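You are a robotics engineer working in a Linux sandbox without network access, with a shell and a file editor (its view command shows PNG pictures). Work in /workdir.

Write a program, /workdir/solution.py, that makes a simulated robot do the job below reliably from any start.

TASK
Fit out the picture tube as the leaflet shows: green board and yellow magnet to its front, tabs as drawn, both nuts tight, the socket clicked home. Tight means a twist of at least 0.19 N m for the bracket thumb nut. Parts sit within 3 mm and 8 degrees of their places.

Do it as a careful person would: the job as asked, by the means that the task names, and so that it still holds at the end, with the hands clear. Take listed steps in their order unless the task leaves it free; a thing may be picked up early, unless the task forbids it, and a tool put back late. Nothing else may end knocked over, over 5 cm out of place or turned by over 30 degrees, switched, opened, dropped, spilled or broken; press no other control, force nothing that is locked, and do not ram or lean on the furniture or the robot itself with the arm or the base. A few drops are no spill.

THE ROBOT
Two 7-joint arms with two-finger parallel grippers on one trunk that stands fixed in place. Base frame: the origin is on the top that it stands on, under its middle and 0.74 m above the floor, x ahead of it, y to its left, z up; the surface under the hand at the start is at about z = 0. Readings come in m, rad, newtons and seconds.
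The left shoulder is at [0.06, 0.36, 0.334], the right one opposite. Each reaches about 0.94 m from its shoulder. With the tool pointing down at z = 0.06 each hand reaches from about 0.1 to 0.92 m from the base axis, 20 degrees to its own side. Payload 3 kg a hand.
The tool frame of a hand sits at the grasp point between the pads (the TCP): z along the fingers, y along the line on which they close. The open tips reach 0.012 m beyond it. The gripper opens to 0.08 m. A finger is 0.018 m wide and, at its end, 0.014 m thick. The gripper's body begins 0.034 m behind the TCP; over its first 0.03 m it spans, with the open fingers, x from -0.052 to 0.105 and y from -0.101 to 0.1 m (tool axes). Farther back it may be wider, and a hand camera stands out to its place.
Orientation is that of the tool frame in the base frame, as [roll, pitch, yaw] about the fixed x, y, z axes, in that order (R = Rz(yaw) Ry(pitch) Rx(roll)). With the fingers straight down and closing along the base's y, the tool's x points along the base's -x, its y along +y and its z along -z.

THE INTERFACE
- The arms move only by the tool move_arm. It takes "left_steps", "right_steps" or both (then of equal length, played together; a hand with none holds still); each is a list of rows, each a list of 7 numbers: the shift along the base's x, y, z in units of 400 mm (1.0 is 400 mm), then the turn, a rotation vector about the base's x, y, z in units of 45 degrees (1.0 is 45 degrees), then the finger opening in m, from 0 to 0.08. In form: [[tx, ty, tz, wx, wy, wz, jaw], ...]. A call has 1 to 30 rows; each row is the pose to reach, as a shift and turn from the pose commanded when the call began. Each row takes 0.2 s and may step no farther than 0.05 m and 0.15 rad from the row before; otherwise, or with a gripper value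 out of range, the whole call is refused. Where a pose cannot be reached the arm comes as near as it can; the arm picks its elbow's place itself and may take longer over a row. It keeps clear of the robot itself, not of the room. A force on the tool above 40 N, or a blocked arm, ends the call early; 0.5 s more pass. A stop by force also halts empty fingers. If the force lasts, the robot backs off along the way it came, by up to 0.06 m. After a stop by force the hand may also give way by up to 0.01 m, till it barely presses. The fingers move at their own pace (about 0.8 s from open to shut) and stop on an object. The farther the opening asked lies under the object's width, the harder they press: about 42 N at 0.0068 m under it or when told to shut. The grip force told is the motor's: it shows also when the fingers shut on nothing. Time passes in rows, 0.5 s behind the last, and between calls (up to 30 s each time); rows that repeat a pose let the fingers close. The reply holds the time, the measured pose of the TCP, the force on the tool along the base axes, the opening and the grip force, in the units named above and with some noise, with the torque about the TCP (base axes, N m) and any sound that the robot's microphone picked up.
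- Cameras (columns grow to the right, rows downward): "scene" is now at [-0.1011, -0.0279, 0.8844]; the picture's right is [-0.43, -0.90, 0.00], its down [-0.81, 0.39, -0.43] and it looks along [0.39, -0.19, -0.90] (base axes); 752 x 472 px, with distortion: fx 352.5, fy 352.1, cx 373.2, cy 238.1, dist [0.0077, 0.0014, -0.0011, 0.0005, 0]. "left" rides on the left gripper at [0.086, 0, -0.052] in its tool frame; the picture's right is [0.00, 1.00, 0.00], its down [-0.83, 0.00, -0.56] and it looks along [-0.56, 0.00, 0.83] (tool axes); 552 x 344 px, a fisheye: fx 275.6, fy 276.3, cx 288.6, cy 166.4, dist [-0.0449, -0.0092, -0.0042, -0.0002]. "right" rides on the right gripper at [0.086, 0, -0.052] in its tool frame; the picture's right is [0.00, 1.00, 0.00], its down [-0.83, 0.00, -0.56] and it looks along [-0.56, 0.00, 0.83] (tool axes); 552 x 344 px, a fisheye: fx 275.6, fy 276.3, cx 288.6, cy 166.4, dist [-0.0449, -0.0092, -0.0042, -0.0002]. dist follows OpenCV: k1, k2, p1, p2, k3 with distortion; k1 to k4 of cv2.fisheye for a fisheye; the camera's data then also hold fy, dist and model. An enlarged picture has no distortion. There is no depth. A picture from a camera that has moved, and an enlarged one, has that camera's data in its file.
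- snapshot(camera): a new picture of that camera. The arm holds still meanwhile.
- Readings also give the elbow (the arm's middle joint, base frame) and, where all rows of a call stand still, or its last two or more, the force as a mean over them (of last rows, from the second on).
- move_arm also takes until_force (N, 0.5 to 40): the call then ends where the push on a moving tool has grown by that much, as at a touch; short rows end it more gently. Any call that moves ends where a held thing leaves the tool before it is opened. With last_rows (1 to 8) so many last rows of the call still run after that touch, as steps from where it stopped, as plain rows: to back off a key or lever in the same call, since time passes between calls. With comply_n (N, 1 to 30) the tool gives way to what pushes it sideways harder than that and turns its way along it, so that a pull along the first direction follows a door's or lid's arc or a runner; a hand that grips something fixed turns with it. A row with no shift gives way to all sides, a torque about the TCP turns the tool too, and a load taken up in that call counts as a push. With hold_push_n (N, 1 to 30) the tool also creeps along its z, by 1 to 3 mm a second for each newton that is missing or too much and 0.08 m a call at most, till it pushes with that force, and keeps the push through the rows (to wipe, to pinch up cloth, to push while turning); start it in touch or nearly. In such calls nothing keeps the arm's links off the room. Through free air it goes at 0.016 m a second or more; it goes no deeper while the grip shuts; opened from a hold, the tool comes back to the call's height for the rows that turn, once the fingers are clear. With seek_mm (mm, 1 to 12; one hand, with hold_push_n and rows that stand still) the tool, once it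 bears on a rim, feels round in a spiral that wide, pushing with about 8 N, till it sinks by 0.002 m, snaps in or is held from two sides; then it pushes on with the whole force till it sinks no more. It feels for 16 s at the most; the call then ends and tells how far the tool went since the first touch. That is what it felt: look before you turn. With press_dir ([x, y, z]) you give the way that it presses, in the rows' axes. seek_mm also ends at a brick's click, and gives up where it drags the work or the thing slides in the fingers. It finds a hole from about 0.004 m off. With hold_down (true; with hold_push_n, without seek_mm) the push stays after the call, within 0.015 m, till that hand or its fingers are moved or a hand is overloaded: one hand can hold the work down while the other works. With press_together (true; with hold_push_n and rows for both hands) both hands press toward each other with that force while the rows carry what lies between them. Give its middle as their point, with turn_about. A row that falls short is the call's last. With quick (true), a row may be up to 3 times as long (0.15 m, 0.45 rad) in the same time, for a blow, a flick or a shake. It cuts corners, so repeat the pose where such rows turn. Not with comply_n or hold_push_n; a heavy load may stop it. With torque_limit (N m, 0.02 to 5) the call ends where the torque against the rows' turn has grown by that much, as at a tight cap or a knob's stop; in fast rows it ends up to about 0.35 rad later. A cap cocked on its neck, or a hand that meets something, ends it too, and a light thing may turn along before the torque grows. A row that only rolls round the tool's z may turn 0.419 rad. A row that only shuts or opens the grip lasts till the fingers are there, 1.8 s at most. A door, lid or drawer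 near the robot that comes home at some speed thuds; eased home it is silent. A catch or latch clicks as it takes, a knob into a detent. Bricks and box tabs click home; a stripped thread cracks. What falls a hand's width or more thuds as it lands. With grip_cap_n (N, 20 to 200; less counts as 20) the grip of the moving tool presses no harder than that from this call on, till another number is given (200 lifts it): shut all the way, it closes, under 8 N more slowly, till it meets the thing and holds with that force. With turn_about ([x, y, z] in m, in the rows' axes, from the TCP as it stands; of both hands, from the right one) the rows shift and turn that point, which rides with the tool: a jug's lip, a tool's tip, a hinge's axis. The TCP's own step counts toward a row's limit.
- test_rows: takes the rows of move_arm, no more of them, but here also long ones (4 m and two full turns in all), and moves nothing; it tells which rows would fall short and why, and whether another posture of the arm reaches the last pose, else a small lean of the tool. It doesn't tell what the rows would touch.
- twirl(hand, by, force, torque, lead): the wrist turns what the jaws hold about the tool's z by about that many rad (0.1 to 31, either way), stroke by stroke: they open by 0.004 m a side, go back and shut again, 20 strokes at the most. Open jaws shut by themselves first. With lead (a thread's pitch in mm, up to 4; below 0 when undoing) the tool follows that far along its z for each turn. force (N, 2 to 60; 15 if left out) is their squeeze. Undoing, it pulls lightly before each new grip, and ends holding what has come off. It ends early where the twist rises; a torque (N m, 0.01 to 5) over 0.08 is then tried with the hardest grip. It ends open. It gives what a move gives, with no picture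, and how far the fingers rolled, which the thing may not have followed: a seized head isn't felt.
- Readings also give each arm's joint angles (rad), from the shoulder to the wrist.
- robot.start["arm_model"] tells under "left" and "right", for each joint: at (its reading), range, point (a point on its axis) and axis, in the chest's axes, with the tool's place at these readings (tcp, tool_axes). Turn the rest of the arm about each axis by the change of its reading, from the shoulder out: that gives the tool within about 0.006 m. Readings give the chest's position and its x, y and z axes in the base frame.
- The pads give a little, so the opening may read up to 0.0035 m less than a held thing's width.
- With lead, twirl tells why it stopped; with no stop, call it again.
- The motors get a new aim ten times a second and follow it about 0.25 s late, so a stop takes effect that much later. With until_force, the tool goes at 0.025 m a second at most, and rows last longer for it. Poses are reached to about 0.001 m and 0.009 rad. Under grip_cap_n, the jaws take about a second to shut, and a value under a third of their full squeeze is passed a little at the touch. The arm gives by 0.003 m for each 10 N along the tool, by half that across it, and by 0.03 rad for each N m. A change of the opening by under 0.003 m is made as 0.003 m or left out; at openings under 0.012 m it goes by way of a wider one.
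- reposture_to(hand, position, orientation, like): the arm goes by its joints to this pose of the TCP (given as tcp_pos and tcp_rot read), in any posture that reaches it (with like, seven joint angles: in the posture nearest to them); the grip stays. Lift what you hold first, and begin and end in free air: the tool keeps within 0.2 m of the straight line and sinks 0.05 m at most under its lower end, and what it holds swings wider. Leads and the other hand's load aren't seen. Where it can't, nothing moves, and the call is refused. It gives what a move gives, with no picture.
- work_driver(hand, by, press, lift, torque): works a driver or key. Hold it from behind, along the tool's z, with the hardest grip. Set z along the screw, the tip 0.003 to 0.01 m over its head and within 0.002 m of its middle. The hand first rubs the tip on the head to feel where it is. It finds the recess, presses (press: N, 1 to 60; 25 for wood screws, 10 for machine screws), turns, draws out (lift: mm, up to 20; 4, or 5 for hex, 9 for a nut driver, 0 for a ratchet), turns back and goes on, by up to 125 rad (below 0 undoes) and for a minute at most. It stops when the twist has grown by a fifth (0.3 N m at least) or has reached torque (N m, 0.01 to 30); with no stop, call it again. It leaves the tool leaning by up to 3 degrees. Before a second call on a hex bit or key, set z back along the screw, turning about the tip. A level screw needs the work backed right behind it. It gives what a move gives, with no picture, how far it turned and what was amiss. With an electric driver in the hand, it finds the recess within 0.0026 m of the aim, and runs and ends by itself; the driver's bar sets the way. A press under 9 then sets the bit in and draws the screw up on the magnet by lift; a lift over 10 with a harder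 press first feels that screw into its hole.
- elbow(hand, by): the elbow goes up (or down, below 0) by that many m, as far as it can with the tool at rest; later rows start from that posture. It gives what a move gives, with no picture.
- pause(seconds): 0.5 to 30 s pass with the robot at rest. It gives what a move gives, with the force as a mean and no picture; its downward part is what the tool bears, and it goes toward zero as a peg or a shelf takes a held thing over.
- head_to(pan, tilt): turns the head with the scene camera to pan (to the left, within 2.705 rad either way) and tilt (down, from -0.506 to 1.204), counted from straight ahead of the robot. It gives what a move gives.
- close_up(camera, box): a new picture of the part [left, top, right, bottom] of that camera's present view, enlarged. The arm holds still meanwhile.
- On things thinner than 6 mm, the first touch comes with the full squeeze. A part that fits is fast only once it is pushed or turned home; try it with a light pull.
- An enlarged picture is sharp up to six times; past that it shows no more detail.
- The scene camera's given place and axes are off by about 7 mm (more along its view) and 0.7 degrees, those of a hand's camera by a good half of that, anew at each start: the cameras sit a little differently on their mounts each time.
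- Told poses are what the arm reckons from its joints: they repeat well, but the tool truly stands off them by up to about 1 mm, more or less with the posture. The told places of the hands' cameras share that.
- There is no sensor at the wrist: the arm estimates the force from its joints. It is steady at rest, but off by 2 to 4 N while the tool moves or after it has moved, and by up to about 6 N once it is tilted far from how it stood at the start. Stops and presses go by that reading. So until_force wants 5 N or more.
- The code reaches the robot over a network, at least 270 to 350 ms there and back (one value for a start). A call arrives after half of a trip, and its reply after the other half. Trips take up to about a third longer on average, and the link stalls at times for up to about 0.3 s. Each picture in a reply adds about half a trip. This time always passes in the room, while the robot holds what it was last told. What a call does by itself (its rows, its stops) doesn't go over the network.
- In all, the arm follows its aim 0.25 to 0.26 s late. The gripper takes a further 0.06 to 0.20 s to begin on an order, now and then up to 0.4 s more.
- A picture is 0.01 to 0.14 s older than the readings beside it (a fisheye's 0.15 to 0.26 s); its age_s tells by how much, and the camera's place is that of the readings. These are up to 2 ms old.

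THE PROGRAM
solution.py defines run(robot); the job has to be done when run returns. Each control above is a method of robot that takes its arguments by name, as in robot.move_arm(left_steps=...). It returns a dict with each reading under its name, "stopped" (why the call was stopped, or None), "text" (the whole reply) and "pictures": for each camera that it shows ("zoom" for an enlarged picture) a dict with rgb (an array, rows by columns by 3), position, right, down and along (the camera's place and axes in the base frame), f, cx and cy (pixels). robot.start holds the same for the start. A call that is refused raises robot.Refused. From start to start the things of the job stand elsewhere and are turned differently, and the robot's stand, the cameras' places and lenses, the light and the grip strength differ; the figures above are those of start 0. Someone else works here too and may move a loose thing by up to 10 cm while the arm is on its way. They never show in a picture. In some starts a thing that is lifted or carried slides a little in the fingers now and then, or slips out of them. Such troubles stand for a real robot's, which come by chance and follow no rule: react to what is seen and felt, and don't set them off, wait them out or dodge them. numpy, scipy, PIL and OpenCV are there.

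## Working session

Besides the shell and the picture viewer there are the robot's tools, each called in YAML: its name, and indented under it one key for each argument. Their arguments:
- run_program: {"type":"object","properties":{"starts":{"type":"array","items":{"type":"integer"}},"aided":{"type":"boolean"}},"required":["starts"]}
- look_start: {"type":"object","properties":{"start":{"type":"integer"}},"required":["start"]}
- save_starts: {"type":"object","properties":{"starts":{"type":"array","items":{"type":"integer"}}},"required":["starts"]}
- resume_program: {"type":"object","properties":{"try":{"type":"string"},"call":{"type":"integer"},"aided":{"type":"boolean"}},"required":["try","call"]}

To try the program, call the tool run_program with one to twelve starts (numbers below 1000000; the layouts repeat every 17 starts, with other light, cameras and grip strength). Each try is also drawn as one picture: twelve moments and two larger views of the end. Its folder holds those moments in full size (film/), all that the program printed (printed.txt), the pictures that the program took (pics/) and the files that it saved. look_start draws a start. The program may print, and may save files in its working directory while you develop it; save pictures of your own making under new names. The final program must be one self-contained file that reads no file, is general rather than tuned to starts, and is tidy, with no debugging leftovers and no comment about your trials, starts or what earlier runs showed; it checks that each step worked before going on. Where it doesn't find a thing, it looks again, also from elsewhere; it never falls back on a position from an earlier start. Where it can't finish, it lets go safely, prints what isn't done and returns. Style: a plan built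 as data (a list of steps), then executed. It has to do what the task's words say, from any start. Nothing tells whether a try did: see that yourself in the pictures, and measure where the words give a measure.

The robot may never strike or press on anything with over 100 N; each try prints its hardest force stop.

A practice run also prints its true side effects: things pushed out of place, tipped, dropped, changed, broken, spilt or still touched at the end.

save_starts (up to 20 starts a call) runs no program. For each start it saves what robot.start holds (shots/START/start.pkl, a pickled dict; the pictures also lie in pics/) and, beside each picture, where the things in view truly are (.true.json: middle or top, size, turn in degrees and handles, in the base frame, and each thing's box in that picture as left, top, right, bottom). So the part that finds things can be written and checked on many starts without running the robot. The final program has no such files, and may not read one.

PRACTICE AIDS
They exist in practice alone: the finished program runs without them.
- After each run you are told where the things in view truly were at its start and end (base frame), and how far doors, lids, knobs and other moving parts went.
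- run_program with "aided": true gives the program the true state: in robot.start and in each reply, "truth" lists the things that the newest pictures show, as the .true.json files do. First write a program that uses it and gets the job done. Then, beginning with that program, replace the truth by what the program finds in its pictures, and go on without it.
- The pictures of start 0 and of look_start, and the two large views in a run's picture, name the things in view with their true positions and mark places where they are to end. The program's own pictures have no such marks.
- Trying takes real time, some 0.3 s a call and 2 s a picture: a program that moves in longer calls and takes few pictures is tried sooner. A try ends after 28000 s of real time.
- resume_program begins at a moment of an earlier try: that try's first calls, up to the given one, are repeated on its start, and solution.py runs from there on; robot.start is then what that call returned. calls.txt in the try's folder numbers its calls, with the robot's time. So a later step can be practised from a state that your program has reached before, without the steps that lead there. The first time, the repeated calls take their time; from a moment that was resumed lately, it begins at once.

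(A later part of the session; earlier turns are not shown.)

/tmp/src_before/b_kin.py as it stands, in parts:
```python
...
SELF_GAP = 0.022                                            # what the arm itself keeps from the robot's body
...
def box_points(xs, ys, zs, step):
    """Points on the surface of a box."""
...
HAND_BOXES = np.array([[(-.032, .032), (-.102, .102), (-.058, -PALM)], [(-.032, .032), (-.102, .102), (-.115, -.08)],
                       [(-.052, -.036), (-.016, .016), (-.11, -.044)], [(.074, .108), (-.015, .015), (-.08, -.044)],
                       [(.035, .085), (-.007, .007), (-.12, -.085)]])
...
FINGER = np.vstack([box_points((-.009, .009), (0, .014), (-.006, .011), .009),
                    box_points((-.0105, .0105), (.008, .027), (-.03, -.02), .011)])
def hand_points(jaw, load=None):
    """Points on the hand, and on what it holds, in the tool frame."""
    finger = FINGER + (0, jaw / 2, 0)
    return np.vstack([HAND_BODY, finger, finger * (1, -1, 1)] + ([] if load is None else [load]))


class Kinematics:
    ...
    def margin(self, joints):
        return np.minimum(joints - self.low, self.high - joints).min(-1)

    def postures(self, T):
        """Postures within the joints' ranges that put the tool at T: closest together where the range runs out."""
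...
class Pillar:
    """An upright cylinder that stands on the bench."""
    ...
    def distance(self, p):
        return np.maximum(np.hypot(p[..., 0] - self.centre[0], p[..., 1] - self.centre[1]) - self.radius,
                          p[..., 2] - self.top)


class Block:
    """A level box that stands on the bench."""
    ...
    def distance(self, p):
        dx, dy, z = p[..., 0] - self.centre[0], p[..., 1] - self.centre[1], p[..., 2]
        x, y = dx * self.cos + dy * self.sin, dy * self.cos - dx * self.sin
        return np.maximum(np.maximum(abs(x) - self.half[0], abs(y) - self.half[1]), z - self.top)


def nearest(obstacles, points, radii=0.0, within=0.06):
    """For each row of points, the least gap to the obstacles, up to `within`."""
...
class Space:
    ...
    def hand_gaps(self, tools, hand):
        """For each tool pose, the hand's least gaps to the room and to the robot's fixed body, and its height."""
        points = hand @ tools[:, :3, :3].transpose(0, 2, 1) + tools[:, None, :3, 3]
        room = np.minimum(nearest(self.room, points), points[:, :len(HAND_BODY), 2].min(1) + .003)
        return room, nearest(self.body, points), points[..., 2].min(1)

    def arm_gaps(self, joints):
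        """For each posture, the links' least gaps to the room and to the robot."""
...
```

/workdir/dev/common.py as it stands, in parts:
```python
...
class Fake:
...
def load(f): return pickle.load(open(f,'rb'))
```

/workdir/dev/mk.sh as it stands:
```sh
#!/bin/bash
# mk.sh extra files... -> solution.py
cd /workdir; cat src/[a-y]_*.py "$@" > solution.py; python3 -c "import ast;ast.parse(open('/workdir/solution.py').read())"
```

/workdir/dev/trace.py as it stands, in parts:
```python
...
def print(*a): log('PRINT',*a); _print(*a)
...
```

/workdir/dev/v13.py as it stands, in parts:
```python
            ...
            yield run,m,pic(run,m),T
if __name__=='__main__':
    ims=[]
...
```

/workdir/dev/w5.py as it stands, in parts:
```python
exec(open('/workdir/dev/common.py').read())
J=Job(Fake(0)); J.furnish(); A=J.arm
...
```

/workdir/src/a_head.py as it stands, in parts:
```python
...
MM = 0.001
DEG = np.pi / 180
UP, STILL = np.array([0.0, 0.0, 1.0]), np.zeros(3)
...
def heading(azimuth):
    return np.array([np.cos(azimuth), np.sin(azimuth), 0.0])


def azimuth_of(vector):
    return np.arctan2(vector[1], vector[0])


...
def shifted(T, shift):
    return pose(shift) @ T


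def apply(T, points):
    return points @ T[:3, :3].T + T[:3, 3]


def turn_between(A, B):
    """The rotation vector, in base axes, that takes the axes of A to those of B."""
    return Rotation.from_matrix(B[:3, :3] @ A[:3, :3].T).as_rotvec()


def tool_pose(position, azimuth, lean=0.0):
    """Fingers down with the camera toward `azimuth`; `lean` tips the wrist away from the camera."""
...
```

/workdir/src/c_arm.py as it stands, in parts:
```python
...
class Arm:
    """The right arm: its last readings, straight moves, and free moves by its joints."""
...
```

```bash
cd /workdir; cat > dev/e3.py <<'EOF'
def run(robot):
    arm=Arm(robot); rng=np.random.default_rng(int(abs(arm.T[:3,3].sum()+robot.start['left_tcp_pos'][0])*1e6)); foot=np.r_[arm.kin.shoulder[:2],0]; out=[]; t0=time.time()
    def ok(T,jaw):
        t=robot.test_rows(right_steps=[[*map(float,(T[:3,3]-arm.T[:3,3])/.4),*map(float,turn_between(arm.T,T)/(np.pi/4)),jaw]])['text']
        return t
    for k in range(70):
        if time.time()-t0>900: break
        th=rng.uniform(-100,70)*DEG; mode=k%3
        side,lean=[(rng.uniform(-45,45),rng.uniform(-30,10)),(rng.uniform(90,270),rng.uniform(25,58)),(rng.uniform(0,360),rng.uniform(-20,50))][mode]
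        z=rng.choice([.016,.016,.03,.08]); hand=hand_points(.08)
        rs=np.arange(.05,.3,.001); Ts=np.array([tool_pose(foot+heading(th)*r+UP*z,th+side*DEG,lean*DEG) for r in rs])
        own=arm.space.hand_gaps(Ts,hand)[1]; i0=np.nonzero(own<SELF_GAP)[0]
        if not len(i0): continue
        r0=rs[i0[-1]]; lo,hi=r0-.024,r0+.008; texts=[]
        for _ in range(5):
            r=(lo+hi)/2; t=ok(tool_pose(foot+heading(th)*r+UP*z,th+side*DEG,lean*DEG),.08); texts.append((r,t))
            if 'no clear posture' in t or 'no posture' in t: lo=r
            else: hi=r
        out.append(dict(th=th,side=side,lean=lean,z=z,r0=r0,lo=lo,hi=hi,texts=texts))
        pickle.dump(out,open('probe.pkl','wb'))
    print(len(out),time.time()-t0)
EOF
dev/mk.sh dev/log.py dev/e3.py
```

```text
(no output)
```

run_program:
  starts: [0,1,2,3]
  aided: true

```text
start 0: the program ran to its end; ended at 119 s after 350 calls; force stops 0; side effects: none; picture: runs/047_start0/film.png
truly, at the start (base frame, m): rubber cushion ring middle [0.406, -0.335, 0.004], turned 113.0 degrees; deflection yoke middle [0.171, -0.202, 0.016], turned -148.0 degrees; yoke bracket middle [0.315, -0.539, 0.017], turned 4.0 degrees; red centring ring middle [0.4, -0.429, 0.004], turned -141.0 degrees; blue centring ring middle [0.391, -0.087, 0.004], turned -178.0 degrees; focus magnet middle [0.29, -0.191, 0.007], turned -97.0 degrees; ion trap middle [0.351, -0.161, 0.005], turned -19.0 degrees; bracket thumb nut middle [0.157, -0.523, 0.007], turned -157.0 degrees; bracket thumb nut middle [0.291, -0.635, 0.007], turned -96.0 degrees; neck socket middle [0.364, -0.63, 0.009], turned -165.0 degrees; picture tube middle [0.257, -0.4, 0.086], turned -90.0 degrees; bracket rest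 middle [0.315, -0.539, 0.007], turned -86.0 degrees; picture tube leaflet middle [0.595, -0.362, 0.133], turned -99.0 degrees; turret leaflet middle [0.564, 0.23, 0.133], turned -90.0 degrees; tall glass tube middle [0.229, -0.698, 0.053], turned -90.0 degrees; detent star middle [0.32, 0.01, 0.006], turned -90.0 degrees
truly, at the end (base frame, m): rubber cushion ring middle [0.406, -0.335, 0.004], turned 113.0 degrees; deflection yoke middle [0.171, -0.202, 0.016], turned -148.0 degrees; yoke bracket middle [0.315, -0.539, 0.017], turned 4.0 degrees; red centring ring middle [0.4, -0.429, 0.004], turned -141.0 degrees; blue centring ring middle [0.391, -0.087, 0.004], turned -178.0 degrees; focus magnet middle [0.29, -0.191, 0.007], turned -97.0 degrees; ion trap middle [0.351, -0.161, 0.005], turned -19.0 degrees; bracket thumb nut middle [0.157, -0.523, 0.007], turned -157.0 degrees; bracket thumb nut middle [0.291, -0.635, 0.007], turned -96.0 degrees; neck socket middle [0.364, -0.63, 0.009], turned -165.0 degrees; picture tube middle [0.257, -0.4, 0.086], turned -90.0 degrees; bracket rest middle [0.315, -0.539, 0.007], turned -86.0 degrees; picture tube leaflet middle [0.595, -0.362, 0.133], turned -99.0 degrees; turret leaflet middle [0.564, 0.23, 0.133], turned -90.0 degrees; tall glass tube middle [0.229, -0.698, 0.053], turned -90.0 degrees; detent star middle [0.32, 0.01, 0.006], turned -90.0 degrees
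70 183.0791380405426

start 1: the program ran to its end; ended at 118 s after 350 calls; force stops 0; side effects: none; picture: runs/047_start1/film.png
truly, at the start (base frame, m): rubber cushion ring middle [0.097, -0.021, 0.004], turned -6.0 degrees; deflection yoke middle [0.066, -0.154, 0.016], turned -62.0 degrees; yoke bracket middle [0.271, -0.389, 0.017], turned -8.0 degrees; red centring ring middle [0.344, -0.07, 0.004], turned 168.0 degrees; blue centring ring middle [0.155, -0.15, 0.004], turned -177.0 degrees; focus magnet middle [0.214, -0.097, 0.007], turned -96.0 degrees; ion trap middle [0.288, 0.028, 0.005], turned -23.0 degrees; bracket thumb nut middle [0.179, -0.461, 0.007], turned -74.0 degrees; bracket thumb nut middle [0.286, -0.461, 0.007], turned -102.0 degrees; neck socket middle [0.378, -0.471, 0.009], turned -89.0 degrees; bracket rest middle [0.271, -0.389, 0.007], turned -98.0 degrees; picture tube middle [0.257, -0.25, 0.086], turned -90.0 degrees; tall glass tube middle [0.229, -0.548, 0.053], turned -90.0 degrees; picture tube leaflet middle [0.55, -0.211, 0.133], turned -101.0 degrees; yellow coil can middle [0.177, -0.548, 0.037], turned -90.0 degrees; black metal tube middle [0.229, -0.598, 0.036], turned -90.0 degrees
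truly, at the end (base frame, m): rubber cushion ring middle [0.097, -0.021, 0.004], turned -6.0 degrees; deflection yoke middle [0.066, -0.154, 0.016], turned -62.0 degrees; yoke bracket middle [0.271, -0.389, 0.017], turned -8.0 degrees; red centring ring middle [0.344, -0.07, 0.004], turned 168.0 degrees; blue centring ring middle [0.155, -0.15, 0.004], turned -177.0 degrees; focus magnet middle [0.214, -0.097, 0.007], turned -96.0 degrees; ion trap middle [0.288, 0.028, 0.005], turned -23.0 degrees; bracket thumb nut middle [0.179, -0.461, 0.007], turned -74.0 degrees; bracket thumb nut middle [0.286, -0.461, 0.007], turned -102.0 degrees; neck socket middle [0.378, -0.471, 0.009], turned -89.0 degrees; bracket rest middle [0.271, -0.389, 0.007], turned -98.0 degrees; picture tube middle [0.257, -0.25, 0.086], turned -90.0 degrees; tall glass tube middle [0.229, -0.548, 0.053], turned -90.0 degrees; picture tube leaflet middle [0.55, -0.211, 0.133], turned -101.0 degrees; yellow coil can middle [0.177, -0.548, 0.037], turned -90.0 degrees; black metal tube middle [0.229, -0.598, 0.036], turned -90.0 degrees
70 190.40337657928467

start 2: the program ran to its end; ended at 130 s after 350 calls; force stops 0; side effects: none; picture: runs/047_start2/film.png
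truly, at the start (base frame, m): rubber cushion ring middle [0.378, -0.391, 0.004], turned -2.0 degrees; deflection yoke middle [0.328, -0.3, 0.016], turned -166.0 degrees; yoke bracket middle [0.229, -0.592, 0.017], turned 1.0 degrees; red centring ring middle [0.274, -0.22, 0.004], turned 91.0 degrees; blue centring ring middle [0.333, -0.135, 0.004], turned 161.0 degrees; focus magnet middle [0.178, -0.274, 0.007], turned -73.0 degrees; ion trap middle [0.354, -0.478, 0.005], turned 49.0 degrees; bracket thumb nut middle [0.136, -0.655, 0.007], turned -100.0 degrees; bracket thumb nut middle [0.367, -0.535, 0.007], turned -90.0 degrees; neck socket middle [0.398, -0.674, 0.009], turned -108.0 degrees; picture tube leaflet middle [0.559, -0.512, 0.133], turned -94.0 degrees; picture tube middle [0.257, -0.45, 0.086], turned -90.0 degrees; bracket rest middle [0.229, -0.592, 0.007], turned -89.0 degrees; turret leaflet middle [0.564, 0.18, 0.133], turned -90.0 degrees; tall glass tube middle [0.229, -0.748, 0.053], turned -90.0 degrees; yellow coil can middle [0.177, -0.748, 0.037], turned -90.0 degrees
truly, at the end (base frame, m): rubber cushion ring middle [0.378, -0.391, 0.004], turned -2.0 degrees; deflection yoke middle [0.328, -0.3, 0.016], turned -166.0 degrees; yoke bracket middle [0.229, -0.592, 0.017], turned 1.0 degrees; red centring ring middle [0.274, -0.22, 0.004], turned 91.0 degrees; blue centring ring middle [0.333, -0.135, 0.004], turned 161.0 degrees; focus magnet middle [0.178, -0.274, 0.007], turned -73.0 degrees; ion trap middle [0.354, -0.478, 0.005], turned 49.0 degrees; bracket thumb nut middle [0.136, -0.655, 0.007], turned -100.0 degrees; bracket thumb nut middle [0.367, -0.535, 0.007], turned -90.0 degrees; neck socket middle [0.398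, -0.674, 0.009], turned -108.0 degrees; picture tube leaflet middle [0.559, -0.512, 0.133], turned -94.0 degrees; picture tube middle [0.257, -0.45, 0.086], turned -90.0 degrees; bracket rest middle [0.229, -0.592, 0.007], turned -89.0 degrees; turret leaflet middle [0.564, 0.18, 0.133], turned -90.0 degrees; tall glass tube middle [0.229, -0.748, 0.053], turned -90.0 degrees; yellow coil can middle [0.177, -0.748, 0.037], turned -90.0 degrees
70 216.95785760879517

start 3: the program ran to its end; ended at 103 s after 350 calls; force stops 0; side effects: none; picture: runs/047_start3/film.png
truly, at the start (base frame, m): rubber cushion ring middle [0.195, -0.255, 0.004], turned -76.0 degrees; deflection yoke middle [0.393, -0.436, 0.016], turned 155.0 degrees; yoke bracket middle [0.28, -0.535, 0.017], turned 0.0 degrees; red centring ring middle [0.059, -0.113, 0.004], turned -63.0 degrees; blue centring ring middle [0.426, -0.275, 0.004], turned -93.0 degrees; focus magnet middle [0.246, -0.079, 0.007], turned -59.0 degrees; ion trap middle [0.345, -0.148, 0.005], turned 108.0 degrees; bracket thumb nut middle [0.226, -0.591, 0.007], turned -68.0 degrees; bracket thumb nut middle [0.159, -0.621, 0.007], turned -60.0 degrees; neck socket middle [0.405, -0.545, 0.009], turned -57.0 degrees; picture tube leaflet middle [0.602, -0.439, 0.133], turned -94.0 degrees; tall glass tube middle [0.229, -0.698, 0.053], turned -90.0 degrees; bracket rest middle [0.28, -0.535, 0.007], turned -90.0 degrees; picture tube middle [0.257, -0.4, 0.086], turned -90.0 degrees; turret leaflet middle [0.564, 0.23, 0.133], turned -90.0 degrees; black metal tube middle [0.229, -0.748, 0.036], turned -90.0 degrees
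truly, at the end (base frame, m): rubber cushion ring middle [0.195, -0.255, 0.004], turned -76.0 degrees; deflection yoke middle [0.393, -0.436, 0.016], turned 155.0 degrees; yoke bracket middle [0.28, -0.535, 0.017], turned 0.0 degrees; red centring ring middle [0.059, -0.113, 0.004], turned -63.0 degrees; blue centring ring middle [0.426, -0.275, 0.004], turned -93.0 degrees; focus magnet middle [0.246, -0.079, 0.007], turned -59.0 degrees; ion trap middle [0.345, -0.148, 0.005], turned 108.0 degrees; bracket thumb nut middle [0.226, -0.591, 0.007], turned -68.0 degrees; bracket thumb nut middle [0.159, -0.621, 0.007], turned -60.0 degrees; neck socket middle [0.405, -0.545, 0.009], turned -57.0 degrees; picture tube leaflet middle [0.602, -0.439, 0.133], turned -94.0 degrees; tall glass tube middle [0.229, -0.698, 0.053], turned -90.0 degrees; bracket rest middle [0.28, -0.535, 0.007], turned -90.0 degrees; picture tube middle [0.257, -0.4, 0.086], turned -90.0 degrees; turret leaflet middle [0.564, 0.23, 0.133], turned -90.0 degrees; black metal tube middle [0.229, -0.748, 0.036], turned -90.0 degrees
70 205.71994185447693
```

```bash
cd /workdir; cat > dev/p1.py <<'EOF'
exec(open('/workdir/dev/common.py').read())
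import re,collections
P=[p for f in glob.glob('/workdir/runs/047_start*/probe.pkl') for p in load(f)]
C=collections.Counter(re.sub(r'[0-9.]+','N',t)[:260] for p in P for r,t in p['texts'])
if __name__=='__main__':
    for t,n in C.most_common(12): print(n,t)
    d=np.array([p['hi']-p['r0'] for p in P])*1000; print(np.histogram(d,np.arange(-24,10,2)))
EOF
python3 dev/p1.py
```

```text
245 right hand would fall short: row N (row N: the arm would meet the robot's body; short by N m and N rad; no clear posture reaches the last pose from here; it does with the tool turned by [-N, N, N] rad about the base axes)
146 right hand would fall short: row N (row N: joint N, N at its end (N is at the shoulder); short by N m and N rad; no clear posture reaches the last pose from here; it does with the tool turned by [-N, N, N] rad about the base axes)
137 right hand would fall short: row N (row N: the arm would meet the robot's body; short by N m and N rad; another posture of the arm reaches the last pose)
135 every row is in reach
121 right hand would fall short: row N (row N: joint N, N at its end (N is at the shoulder); short by N m and N rad; another posture of the arm reaches the last pose)
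87 right hand would fall short: row N (row N: joint N, N at its end (N is at the shoulder); short by N m and N rad; no clear posture reaches the last pose from here; it does with the tool turned by [N, N, N] rad about the base axes)
87 right hand would fall short: row N (row N: the arm would meet the robot's body; short by N m and N rad; no clear posture reaches the last pose from here; it does with the tool turned by [N, N, -N] rad about the base axes)
73 right hand would fall short: row N (row N: the arm would meet the robot's body; short by N m and N rad; no clear posture reaches the last pose from here; it does with the tool turned by [-N, -N, N] rad about the base axes)
55 right hand would fall short: row N (row N: the arm would meet the robot's body; short by N m and N rad; no clear posture reaches the last pose from here; it does with the tool turned by [-N, N, -N] rad about the base axes)
55 right hand would fall short: row N (row N: the arm would meet the robot's body; short by N m and N rad; no clear posture reaches the last pose from here; it does with the tool turned by [N, N, N] rad about the base axes)
37 right hand would fall short: row N (row N: joint N, N at its end (N is at the shoulder); short by N m and N rad; no clear posture reaches the last pose from here; it does with the tool turned by [N, N, -N] rad about the base axes)
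32 right hand would fall short: row N (row N: joint N, N at its end (N is at the shoulder); short by N m and N rad; no clear posture reaches the last pose from here; it does with the tool turned by [-N, N, -N] rad about the base axes)
(array([ 5,  2,  4,  1,  9,  7, 11, 19, 18, 20, 19, 13, 19, 13, 11, 27]), array([-24, -22, -20, -18, -16, -14, -12, -10,  -8,  -6,  -4,  -2,   0,   2,   4,   6,   8]))
```

```bash
cd /workdir; cat > dev/p2.py <<'EOF'
exec(open('/workdir/dev/p1.py').read().split("if __name__")[0])
arm=Arm(Fake(0)); foot=np.r_[arm.kin.shoulder[:2],0]; S=arm.space; hand=hand_points(.08)
box=np.concatenate([[k]*len(box_points(*b,st)) for k,(b,st) in enumerate(zip(HAND_BOXES,(.0125,.035,.016,.016,.02)))]+[[5]*(2*len(FINGER))])
rows=[]
for p in P:
    r=(p['lo']+p['hi'])/2; T=tool_pose(foot+heading(p['th'])*r+UP*p['z'],p['th']+p['side']*DEG,p['lean']*DEG)
    T2=shifted(T,-heading(p['th'])*.003); q=arm.kin.postures(T2)
    if not len(q): continue
    ro,ow=S.arm_gaps(q); sc=np.minimum((ow-SELF_GAP)*11,arm.kin.margin(q)).max()
    pts=apply(T,hand); D=np.array([o.distance(pts) for o in S.body]); b,i=np.unravel_index(D.argmin(),D.shape)
    rel=pts[i]-foot; p.update(T=T,sc=sc,box=box[i],body=b,gap=D.min(),pt=hand[i],rel=rel,sat=p['hi']-p['r0']>.0075 or p['lo']-p['r0']<-.0235); rows.append(p)
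pickle.dump(rows,open('/workdir/dev/probe_rows.pkl','wb'))
good=[p for p in rows if p['sc']>.08]; print(len(rows),len(good))
for bx in range(6):
    for p in sorted([p for p in good if p['box']==bx],key=lambda p:p['rel'][2])[::(2 if bx in (0,2) else 1)]:
        print(bx,p['body'],'gap %.0f%s'%(p['gap']*1000,'*'*int(p['sat'])),'az %.0f z %.0f'%(azimuth_of(p['rel'])/DEG,p['rel'][2]*1000),'pt',(p['pt']*1000).round().astype(int),'side %.0f lean %.0f'%(p['side'],p['lean']))
EOF
OMP_NUM_THREADS=1 python3 dev/p2.py
```

```text
267 195
0 1 gap 13 az -84 z 29 pt [ -21 -102  -34] side 91 lean 40
0 1 gap 15 az -79 z 35 pt [ -32 -102  -34] side 74 lean 23
0 1 gap 18 az -77 z 38 pt [ -21 -102  -46] side 93 lean 39
0 0 gap 28* az 19 z 51 pt [-32  78 -34] side -32 lean -1
0 2 gap 16 az -103 z 51 pt [-32 102 -34] side -35 lean -2
0 2 gap 21 az -77 z 53 pt [ -21 -102  -34] side 92 lean -10
0 0 gap 21 az -13 z 57 pt [  32 -102  -34] side 106 lean 14
0 0 gap 20 az -17 z 57 pt [ 32 102 -34] side 250 lean 16
0 0 gap 26 az -13 z 59 pt [-32 -66 -34] side 32 lean -22
0 0 gap 24 az 6 z 61 pt [  32 -102  -34] side 101 lean 27
0 0 gap 14 az -31 z 61 pt [ 32 102 -34] side 245 lean 27
0 0 gap 16 az -12 z 61 pt [ 32 102 -34] side 244 lean 28
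0 0 gap 24 az 17 z 61 pt [  32 -102  -34] side 134 lean 28
0 0 gap 23 az 48 z 62 pt [ 32 102 -34] side 239 lean 56
0 0 gap 20 az 16 z 62 pt [  32 -102  -34] side 107 lean 53
0 0 gap 12 az -45 z 62 pt [  32 -102  -34] side 99 lean 51
0 0 gap 18 az -24 z 62 pt [  32 -102  -34] side 97 lean 50
0 0 gap 5 az -78 z 62 pt [  32 -102  -34] side 110 lean 37
0 2 gap 14 az 99 z 62 pt [ 32 102 -34] side 234 lean 37
0 0 gap 14 az -26 z 62 pt [ 32 102 -34] side 253 lean 49
0 0 gap 17 az -49 z 62 pt [ 32 102 -34] side 260 lean 38
0 0 gap 8 az -61 z 63 pt [  32 -102  -34] side 107 lean 46
0 0 gap 19 az -74 z 63 pt [ 32 102 -34] side 269 lean 41
0 0 gap 4 az -78 z 63 pt [  32 -102  -34] side 111 lean 42
0 0 gap 29* az 42 z 63 pt [  11 -102  -46] side 90 lean 13
0 0 gap 29* az 40 z 65 pt [ -11 -102  -58] side 77 lean 43
0 2 gap 27* az 78 z 73 pt [-32 -78 -34] side 34 lean -19
0 0 gap 15 az -4 z 76 pt [ 32 102 -34] side 243 lean 34
0 0 gap 17 az -25 z 76 pt [  32 -102  -34] side 96 lean 50
0 0 gap 24 az 6 z 76 pt [  32 -102  -34] side 92 lean 50
0 0 gap 13 az -26 z 77 pt [ 32 102 -34] side 247 lean 41
0 0 gap 29* az 8 z 113 pt [   0 -102  -34] side 92 lean -13
0 0 gap 19 az -47 z 118 pt [-32  90 -34] side -39 lean -9
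0 2 gap 1 az -136 z 119 pt [-32 102 -34] side -28 lean -10
0 0 gap 14 az -23 z 122 pt [ -32 -102  -34] side 44 lean -17
0 0 gap 11 az -51 z 122 pt [-32 -90 -34] side 42 lean -17
0 0 gap 12 az -27 z 123 pt [ -32 -102  -34] side 55 lean -19
0 0 gap 17 az 1 z 126 pt [  32 -102  -34] side 109 lean 51
0 0 gap 24 az -30 z 127 pt [  32 -102  -34] side 126 lean 43
1 2 gap 27 az 78 z 81 pt [ -32  102 -115] side 301 lean 49
1 0 gap 10 az -49 z 85 pt [ -32  102 -115] side 308 lean 39
1 2 gap 28* az 88 z 102 pt [ -32 -102 -115] side 36 lean 28
1 0 gap 16 az 19 z 114 pt [ -32  102 -115] side 303 lean 19
1 0 gap 27 az 39 z 125 pt [ -32 -102 -115] side 71 lean 8
1 2 gap 11 az 83 z 126 pt [  32  102 -115] side 234 lean -8
1 2 gap 10 az -104 z 128 pt [ -32 -102 -115] side 75 lean 4
1 2 gap 8 az -89 z 128 pt [ -32 -102 -115] side 64 lean 19
1 0 gap 15 az -44 z 129 pt [ -32  102 -115] side 289 lean 4
1 0 gap 12 az -75 z 132 pt [  32  102 -115] side 243 lean -16
1 2 gap 12 az -129 z 138 pt [  32 -102 -115] side 148 lean -10
1 0 gap 27 az -34 z 141 pt [  32  102 -115] side 257 lean -6
1 0 gap 29* az -2 z 143 pt [  32  102 -115] side 258 lean -3
1 0 gap 24 az 1 z 150 pt [ -32 -102 -115] side 62 lean 39
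2 0 gap 29* az 1 z 63 pt [-52 -16 -44] side 11 lean -4
2 0 gap 29* az 5 z 65 pt [-52  16 -44] side -7 lean -6
2 0 gap 29* az -10 z 66 pt [-52   0 -44] side 360 lean -7
2 0 gap 29* az 21 z 68 pt [-52 -16 -44] side 20 lean -9
2 0 gap 25 az -61 z 70 pt [-52 -16 -44] side 29 lean -13
2 0 gap 29* az 49 z 71 pt [-52  16 -44] side -7 lean -14
2 2 gap 21 az -80 z 72 pt [-52   0 -44] side 6 lean -15
2 0 gap 29* az -5 z 73 pt [-52  16 -44] side -28 lean -17
2 0 gap 29* az 36 z 74 pt [-52  16 -44] side 355 lean -18
2 0 gap 28* az -32 z 77 pt [-52  16 -44] side -4 lean -23
2 0 gap 27 az -55 z 79 pt [-52  16 -44] side -6 lean -27
2 0 gap 28 az -48 z 79 pt [-52   0 -44] side 2 lean -27
2 0 gap 29* az -22 z 79 pt [-52 -16 -44] side 16 lean -28
2 0 gap 29* az 16 z 80 pt [-52   0 -44] side 2 lean -29
2 0 gap 29* az -4 z 80 pt [-52  16 -44] side -24 lean -6
2 0 gap 28 az -40 z 80 pt [-52 -16 -44] side 18 lean -7
2 0 gap 29* az -37 z 81 pt [-52   0 -44] side 1 lean -8
2 0 gap 29* az -37 z 84 pt [-52   0 -44] side -0 lean -12
2 0 gap 29* az -18 z 86 pt [-52  16 -44] side -5 lean -14
2 0 gap 29* az -16 z 88 pt [-52  16 -44] side -28 lean -19
2 0 gap 29* az 25 z 90 pt [-52   0 -44] side -1 lean -22
2 0 gap 29* az 11 z 91 pt [-52 -16 -44] side 26 lean -24
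2 0 gap 29* az 27 z 125 pt [ -52  -16 -110] side 17 lean 1
2 0 gap 29* az 57 z 130 pt [-52 -16 -44] side 21 lean -7
2 0 gap 29* az 30 z 131 pt [-52  16 -44] side -15 lean -8
2 0 gap 29* az -15 z 137 pt [-52 -16 -44] side 26 lean -17
3 0 gap 22 az -61 z 62 pt [108  15 -44] side 212 lean 1
3 0 gap 29* az -14 z 74 pt [108  15 -80] side 199 lean -11
3 0 gap 21 az -55 z 78 pt [108 -15 -44] side 167 lean 10
3 0 gap 29* az -15 z 88 pt [108  15 -80] side 195 lean -4
3 0 gap 29* az 52 z 96 pt [108  15 -80] side 184 lean -7
3 0 gap 26 az 7 z 99 pt [108 -15 -44] side 151 lean 23
3 0 gap 21 az -27 z 102 pt [108 -15 -44] side 144 lean 25
3 0 gap 12 az -70 z 106 pt [108  15 -44] side 188 lean 29
3 0 gap 29* az 43 z 106 pt [108   0 -80] side 180 lean -2
3 0 gap 20 az -19 z 109 pt [108 -15 -44] side 146 lean 31
3 0 gap 29* az 46 z 109 pt [108 -15 -44] side 152 lean 21
3 0 gap 14 az -51 z 110 pt [108 -15 -44] side 163 lean 32
3 2 gap 12 az -90 z 117 pt [108  15 -44] side 215 lean 26
3 0 gap 13 az -51 z 118 pt [108 -15 -44] side 166 lean 39
3 0 gap 22 az 21 z 120 pt [108  15 -44] side 192 lean 41
3 0 gap 10 az -78 z 121 pt [108  15 -44] side 202 lean 42
3 0 gap 16 az -36 z 123 pt [108 -15 -44] side 176 lean 44
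3 2 gap 8 az -89 z 124 pt [108   0 -44] side 181 lean 45
3 0 gap 20 az -5 z 124 pt [108 -15 -44] side 159 lean 46
3 2 gap 22 az 76 z 125 pt [108  15 -44] side 186 lean 47
3 2 gap 9 az -85 z 125 pt [108 -15 -44] side 178 lean 32
3 2 gap 7 az -86 z 126 pt [108 -15 -44] side 163 lean 49
3 0 gap 20 az -13 z 126 pt [108  15 -44] side 202 lean 49
3 0 gap 20 az -12 z 127 pt [108  15 -44] side 201 lean 50
3 0 gap 25 az 18 z 127 pt [108  15 -44] side 217 lean 50
3 0 gap 16 az -45 z 127 pt [108  15 -44] side 212 lean 50
3 0 gap 14 az -44 z 127 pt [108 -15 -44] side 155 lean 34
3 0 gap 15 az -53 z 129 pt [108  15 -44] side 208 lean 53
3 0 gap 21 az -2 z 132 pt [108 -15 -44] side 139 lean 39
3 0 gap 28* az 0 z 133 pt [108  15 -44] side 225 lean 40
3 0 gap 24 az 40 z 134 pt [108 -15 -44] side 175 lean 41
3 0 gap 17 az -20 z 135 pt [108  15 -44] side 187 lean 42
3 0 gap 20 az -35 z 136 pt [108 -15 -44] side 158 lean 6
3 0 gap 25 az 58 z 138 pt [108 -15 -44] side 173 lean 46
3 0 gap 24 az 35 z 141 pt [108  15 -44] side 185 lean 49
3 0 gap 23 az 8 z 143 pt [108  15 -44] side 199 lean 54
3 0 gap 29* az -3 z 160 pt [108  15 -80] side 191 lean -0
5 1 gap 5* az -81 z 10 pt [  0 -54  11] side 128 lean 55
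5 1 gap 11 az -114 z 10 pt [-9 54 11] side -17 lean -28
5 1 gap 28* az 76 z 11 pt [ -9 -40  11] side 13 lean -29
5 1 gap 15 az 77 z 14 pt [ 9 54 11] side 221 lean 42
5 0 gap 14 az -39 z 15 pt [ 9 54 11] side 223 lean 47
5 0 gap 16 az 24 z 17 pt [ 9 54 11] side 218 lean 55
5 0 gap 20 az 39 z 17 pt [ 9 54 11] side 229 lean 57
5 0 gap 18 az 21 z 18 pt [  9 -54  11] side 146 lean 58
5 1 gap 26 az 72 z 24 pt [ -9 -47  11] side 23 lean -24
5 1 gap 20 az -73 z 24 pt [  9 -54  11] side 137 lean 27
5 1 gap 15 az -74 z 25 pt [-9 54 11] side -35 lean -29
5 0 gap 28* az 56 z 30 pt [ 9 54 11] side 219 lean 52
5 0 gap 28* az 38 z 31 pt [ 9 54 11] side 219 lean 53
5 0 gap 28* az -3 z 31 pt [ 9 54 11] side 207 lean 57
5 0 gap 28* az -45 z 80 pt [ 9 54 11] side 209 lean 52
5 0 gap 29* az -19 z 81 pt [  9 -54  11] side 149 lean 57
```

```bash
cd /workdir; cat > dev/p3.py <<'EOF'
exec(open('/workdir/dev/common.py').read())
from scipy.optimize import least_squares
rows=[p for p in load('/workdir/dev/probe_rows.pkl') if p['sc']>.08]
foot=np.array([.06,-.36]); Ts=np.array([p['T'] for p in rows]); sat=np.array([(p['hi']-p['r0']>.0075)*1-(p['lo']-p['r0']<-.0235)*1 for p in rows])
hand=hand_points(.08)
names='cx cy r by bh bx ux uh bulge_x bulge_z bulge_r corner'.split(); x0=np.array([8,8,60,8,82,-68,-70,70,-35,-60,30,0.])
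def gaps(x):
    x=x*MM; body=[Pillar(foot+x[:2],x[2],.14),Block(foot+(x[5],x[3]),0,(.078,x[4]),.02),Block(foot+(x[6],x[3]),0,(.07,x[7]),.14)]
    h=hand.copy(); c=(abs(h[:,1])>.095); h[c,0]*=1-x[11]/.032
    pts=h@Ts[:,:3,:3].transpose(0,2,1)+Ts[:,None,:3,3]; b=np.array([[x[8],0,x[9]]])@Ts[:,:3,:3].transpose(0,2,1)+Ts[:,None,:3,3]
    return np.minimum(nearest(body,pts),nearest(body,b,x[10],.1))*1000-22
def res(x):
    g=gaps(x); g=np.where(sat>0,np.minimum(g,0),np.where(sat<0,np.maximum(g,0),g))
    return np.r_[g,(x-x0)*.03]
r=least_squares(res,x0,loss='soft_l1',f_scale=2,diff_step=None,x_scale=1)
print(dict(zip(names,r.x.round(1)))); g=res(r.x)[:len(rows)]; print(np.percentile(g,[1,5,25,50,75,95,99]).round(1))
for p,e in sorted(zip(rows,g),key=lambda a:-abs(a[1]))[:24]: print('%.0f'%e,p['box'],p['body'],'az %.0f z %.0f'%(azimuth_of(p['rel'])/DEG,p['rel'][2]*1000),(p['pt']*1000).round().astype(int),'side %.0f lean %.0f sc %.2f'%(p['side'],p['lean'],p['sc']))
EOF
OMP_NUM_THREADS=1 python3 dev/p3.py
```

```text
{'cx': np.float64(3.1), 'cy': np.float64(4.7), 'r': np.float64(64.5), 'by': np.float64(-1.7), 'bh': np.float64(66.4), 'bx': np.float64(-156.3), 'ux': np.float64(-76.4), 'uh': np.float64(50.3), 'bulge_x': np.float64(5.9), 'bulge_z': np.float64(-52.8), 'bulge_r': np.float64(65.2), 'corner': np.float64(8.6)}
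[-5.7 -4.2 -1.2  0.   1.1  5.4  8.3]
10 0 2 az -132 z 125 [  32 -102  -34] side 122 lean 58 sc 0.23
9 1 0 az -34 z 141 [  32  102 -115] side 257 lean -6 sc 0.20
8 1 2 az 78 z 81 [ -32  102 -115] side 301 lean 49 sc 0.25
8 0 2 az -77 z 53 [ -21 -102  -34] side 92 lean -10 sc 0.19
7 0 0 az -30 z 127 [  32 -102  -34] side 126 lean 43 sc 0.08
-7 2 0 az -65 z 91 [-52  16 -44] side -11 lean -23 sc 0.16
-7 5 0 az 24 z 17 [ 9 54 11] side 218 lean 55 sc 0.21
7 1 2 az -129 z 138 [  32 -102 -115] side 148 lean -10 sc 0.10
6 0 2 az -80 z 62 [   0 -102  -34] side 90 lean -20 sc 0.11
6 0 0 az 53 z 65 [ 32 102 -34] side 255 lean 2 sc 0.20
6 3 0 az -61 z 62 [108  15 -44] side 212 lean 1 sc 0.19
-6 0 0 az -51 z 122 [-32 -90 -34] side 42 lean -17 sc 0.10
-6 5 1 az -114 z 10 [-9 54 11] side -17 lean -28 sc 0.17
5 5 1 az 72 z 24 [ -9 -47  11] side 23 lean -24 sc 0.17
5 1 0 az 39 z 125 [ -32 -102 -115] side 71 lean 8 sc 0.24
-5 0 0 az -80 z 63 [  32 -102  -34] side 125 lean 42 sc 0.10
-5 0 0 az -78 z 63 [  32 -102  -34] side 111 lean 42 sc 0.11
-5 5 0 az 21 z 18 [  9 -54  11] side 146 lean 58 sc 0.23
5 2 0 az -40 z 80 [-52 -16 -44] side 18 lean -7 sc 0.15
5 3 0 az -55 z 78 [108 -15 -44] side 167 lean 10 sc 0.30
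5 0 0 az -74 z 63 [ 32 102 -34] side 269 lean 41 sc 0.15
-5 0 0 az -78 z 62 [  32 -102  -34] side 110 lean 37 sc 0.12
-5 3 2 az -86 z 126 [108 -15 -44] side 163 lean 49 sc 0.09
5 0 0 az -13 z 57 [  32 -102  -34] side 106 lean 14 sc 0.25
```

```bash
cd /workdir; cat > dev/p4.py <<'EOF'
exec(open('/workdir/dev/common.py').read())
from scipy.optimize import least_squares
rows=[p for p in load('/workdir/dev/probe_rows.pkl') if p['sc']>.08]
foot=np.array([.06,-.36,0]); Ts=np.array([p['T'] for p in rows]); sat=np.array([(p['hi']-p['r0']>.0075)*1-(p['lo']-p['r0']<-.0235)*1 for p in rows])
# hand: balls (mirror in y); base: balls
H0=np.array([(0,0,-60,60),(0,65,-55,40),(0,70,-100,40),(90,0,-60,25),(0,47,0,13),(0,50,-25,17)],float)
best=None
for seed in range(6):
    rng=np.random.default_rng(seed)
    B0=np.array([(5,5,110,62),(5,5,50,62),(-60,0,60,62),(-60,40,0,40),(-60,-40,0,40),(5,5,10,60)],float)+rng.normal(0,6*(seed>0),(6,4))
    x0=np.r_[H0.ravel(),B0.ravel()]
    def gaps(x):
        H=x[:H0.size].reshape(-1,4)*MM; B=x[H0.size:].reshape(-1,4)*MM; H=np.vstack([H,H*(1,-1,1,1)])
        p=H[:,:3]@Ts[:,:3,:3].transpose(0,2,1)+Ts[:,None,:3,3]-foot
        return (np.linalg.norm(p[:,:,None]-B[:,:3],axis=-1)-H[:,3,None]-B[:,3]).min((1,2))*1000-22
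    def res(x):
        g=gaps(x); g=np.where(sat>0,np.minimum(g,0),np.where(sat<0,np.maximum(g,0),g)); return np.r_[g,(x-x0)*.02]
    r=least_squares(res,x0,loss='soft_l1',f_scale=1.5)
    g=res(r.x)[:len(rows)]; print(seed,r.cost,np.percentile(g,[1,5,25,50,75,95,99]).round(1))
    if best is None or r.cost<best.cost: best=r
print(best.x.reshape(-1,4).round())
EOF
OMP_NUM_THREADS=1 python3 dev/p4.py
```

```text
0 204.9219544206387 [-4.4 -2.8 -0.9  0.   0.8  3.7  5.1]
1 174.12194134564868 [-4.1 -2.4 -0.8  0.   0.7  3.3  4.7]
2 152.10562772029022 [-4.3 -2.3 -0.6  0.   0.6  2.9  7. ]
3 191.49419458653563 [-5.2 -2.7 -0.6  0.   0.8  3.1  6.2]
4 163.30857027642884 [-4.3 -2.2 -0.7  0.   0.7  3.2  4.2]
5 195.64548371645594 [-5.3 -2.6 -0.8  0.   0.7  3.4  5.9]
[[-26.  10. -48.  41.]
 [  2.  79. -48.  41.]
 [ -1.  78. -96.  42.]
 [ 97.  10. -58.  23.]
 [  1.  43.   3.  16.]
 [  0.  50. -25.  17.]
 [  5.   6. 126.  57.]
 [  6.   3.  76.  55.]
 [-74.   7. 100.  60.]
 [-62.  35.   3.  39.]
 [-56. -41.  -1.  32.]
 [  8.  10.  37.  53.]]
```

```bash
cd /workdir; cat > dev/p5.py <<'EOF'
exec(open('/workdir/dev/common.py').read())
from scipy.optimize import least_squares
rows=[p for p in load('/workdir/dev/probe_rows.pkl') if p['sc']>.08]
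foot=np.array([.06,-.36]); Ts=np.array([p['T'] for p in rows]); sat=np.array([(p['hi']-p['r0']>.0075)*1-(p['lo']-p['r0']<-.0235)*1 for p in rows])
H0=np.array([(-26,10,-48,41),(0,79,-48,41),(0,78,-96,42),(97,10,-58,23)],float)
B0=np.array([6,6,55, -70,6,60, -62,0,45,70, 4])
x0=np.r_[H0.ravel(),B0]; hand=hand_points(.08)
def gaps(x):
    H=x[:H0.size].reshape(-1,4)*MM; b=x[H0.size:]*MM; H=np.vstack([H,H*(1,-1,1,1)])
    body=[Pillar(foot+b[:2],b[2],.14),Pillar(foot+b[3:5],b[5],.14),Block(foot+b[6:8],0,b[8:10],.02)]
    tr=lambda p:p@Ts[:,:3,:3].transpose(0,2,1)+Ts[:,None,:3,3]
    return np.minimum(nearest(body,tr(H[:,:3]),H[:,3],.1),nearest(body,tr(hand),0,.1)-b[10])*1000-22
def res(x):
    g=gaps(x); g=np.where(sat>0,np.minimum(g,0),np.where(sat<0,np.maximum(g,0),g)); return np.r_[g,(x-x0)*.05]
r=least_squares(res,x0,loss='soft_l1',f_scale=1.5)
g=res(r.x)[:len(rows)]; print(r.cost,np.percentile(g,[1,5,25,50,75,95,99]).round(1))
print(r.x[:16].reshape(-1,4).round(),r.x[16:].round())
for p,e in sorted(zip(rows,g),key=lambda a:-abs(a[1]))[:12]: print('%.0f'%e,p['box'],p['body'],'az %.0f z %.0f'%(azimuth_of(p['rel'])/DEG,p['rel'][2]*1000),(p['pt']*1000).round().astype(int),'side %.0f lean %.0f sc %.2f'%(p['side'],p['lean'],p['sc']))
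EOF
OMP_NUM_THREADS=1 python3 dev/p5.py
```

```text
186.8917379975612 [-4.  -2.3 -0.9  0.   0.8  3.5  5.1]
[[ -19.   11.  -44.   37.]
 [   7.   83.  -49.   27.]
 [   1.   71. -100.   39.]
 [  93.    9.  -57.   18.]] [  5.   5.  65. -65.   1.  66. -89.   5.  18.  58.  -8.]
8 0 0 az -30 z 127 [  32 -102  -34] side 126 lean 43 sc 0.08
-7 0 2 az -136 z 119 [-32 102 -34] side -28 lean -10 sc 0.12
6 5 1 az -81 z 10 [  0 -54  11] side 128 lean 55 sc 0.21
5 3 0 az -55 z 78 [108 -15 -44] side 167 lean 10 sc 0.30
5 1 2 az 78 z 81 [ -32  102 -115] side 301 lean 49 sc 0.25
-5 0 0 az 42 z 63 [  11 -102  -46] side 90 lean 13 sc 0.24
4 0 0 az -26 z 127 [  32 -102  -34] side 121 lean 47 sc 0.12
4 0 0 az 58 z 58 [-32 102 -34] side 290 lean -16 sc 0.23
4 2 2 az -87 z 66 [-52  16 -44] side -15 lean -7 sc 0.14
4 2 0 az -40 z 80 [-52 -16 -44] side 18 lean -7 sc 0.15
-4 2 0 az 16 z 80 [-52   0 -44] side 2 lean -29 sc 0.15
-4 1 2 az 83 z 126 [  32  102 -115] side 234 lean -8 sc 0.14
```

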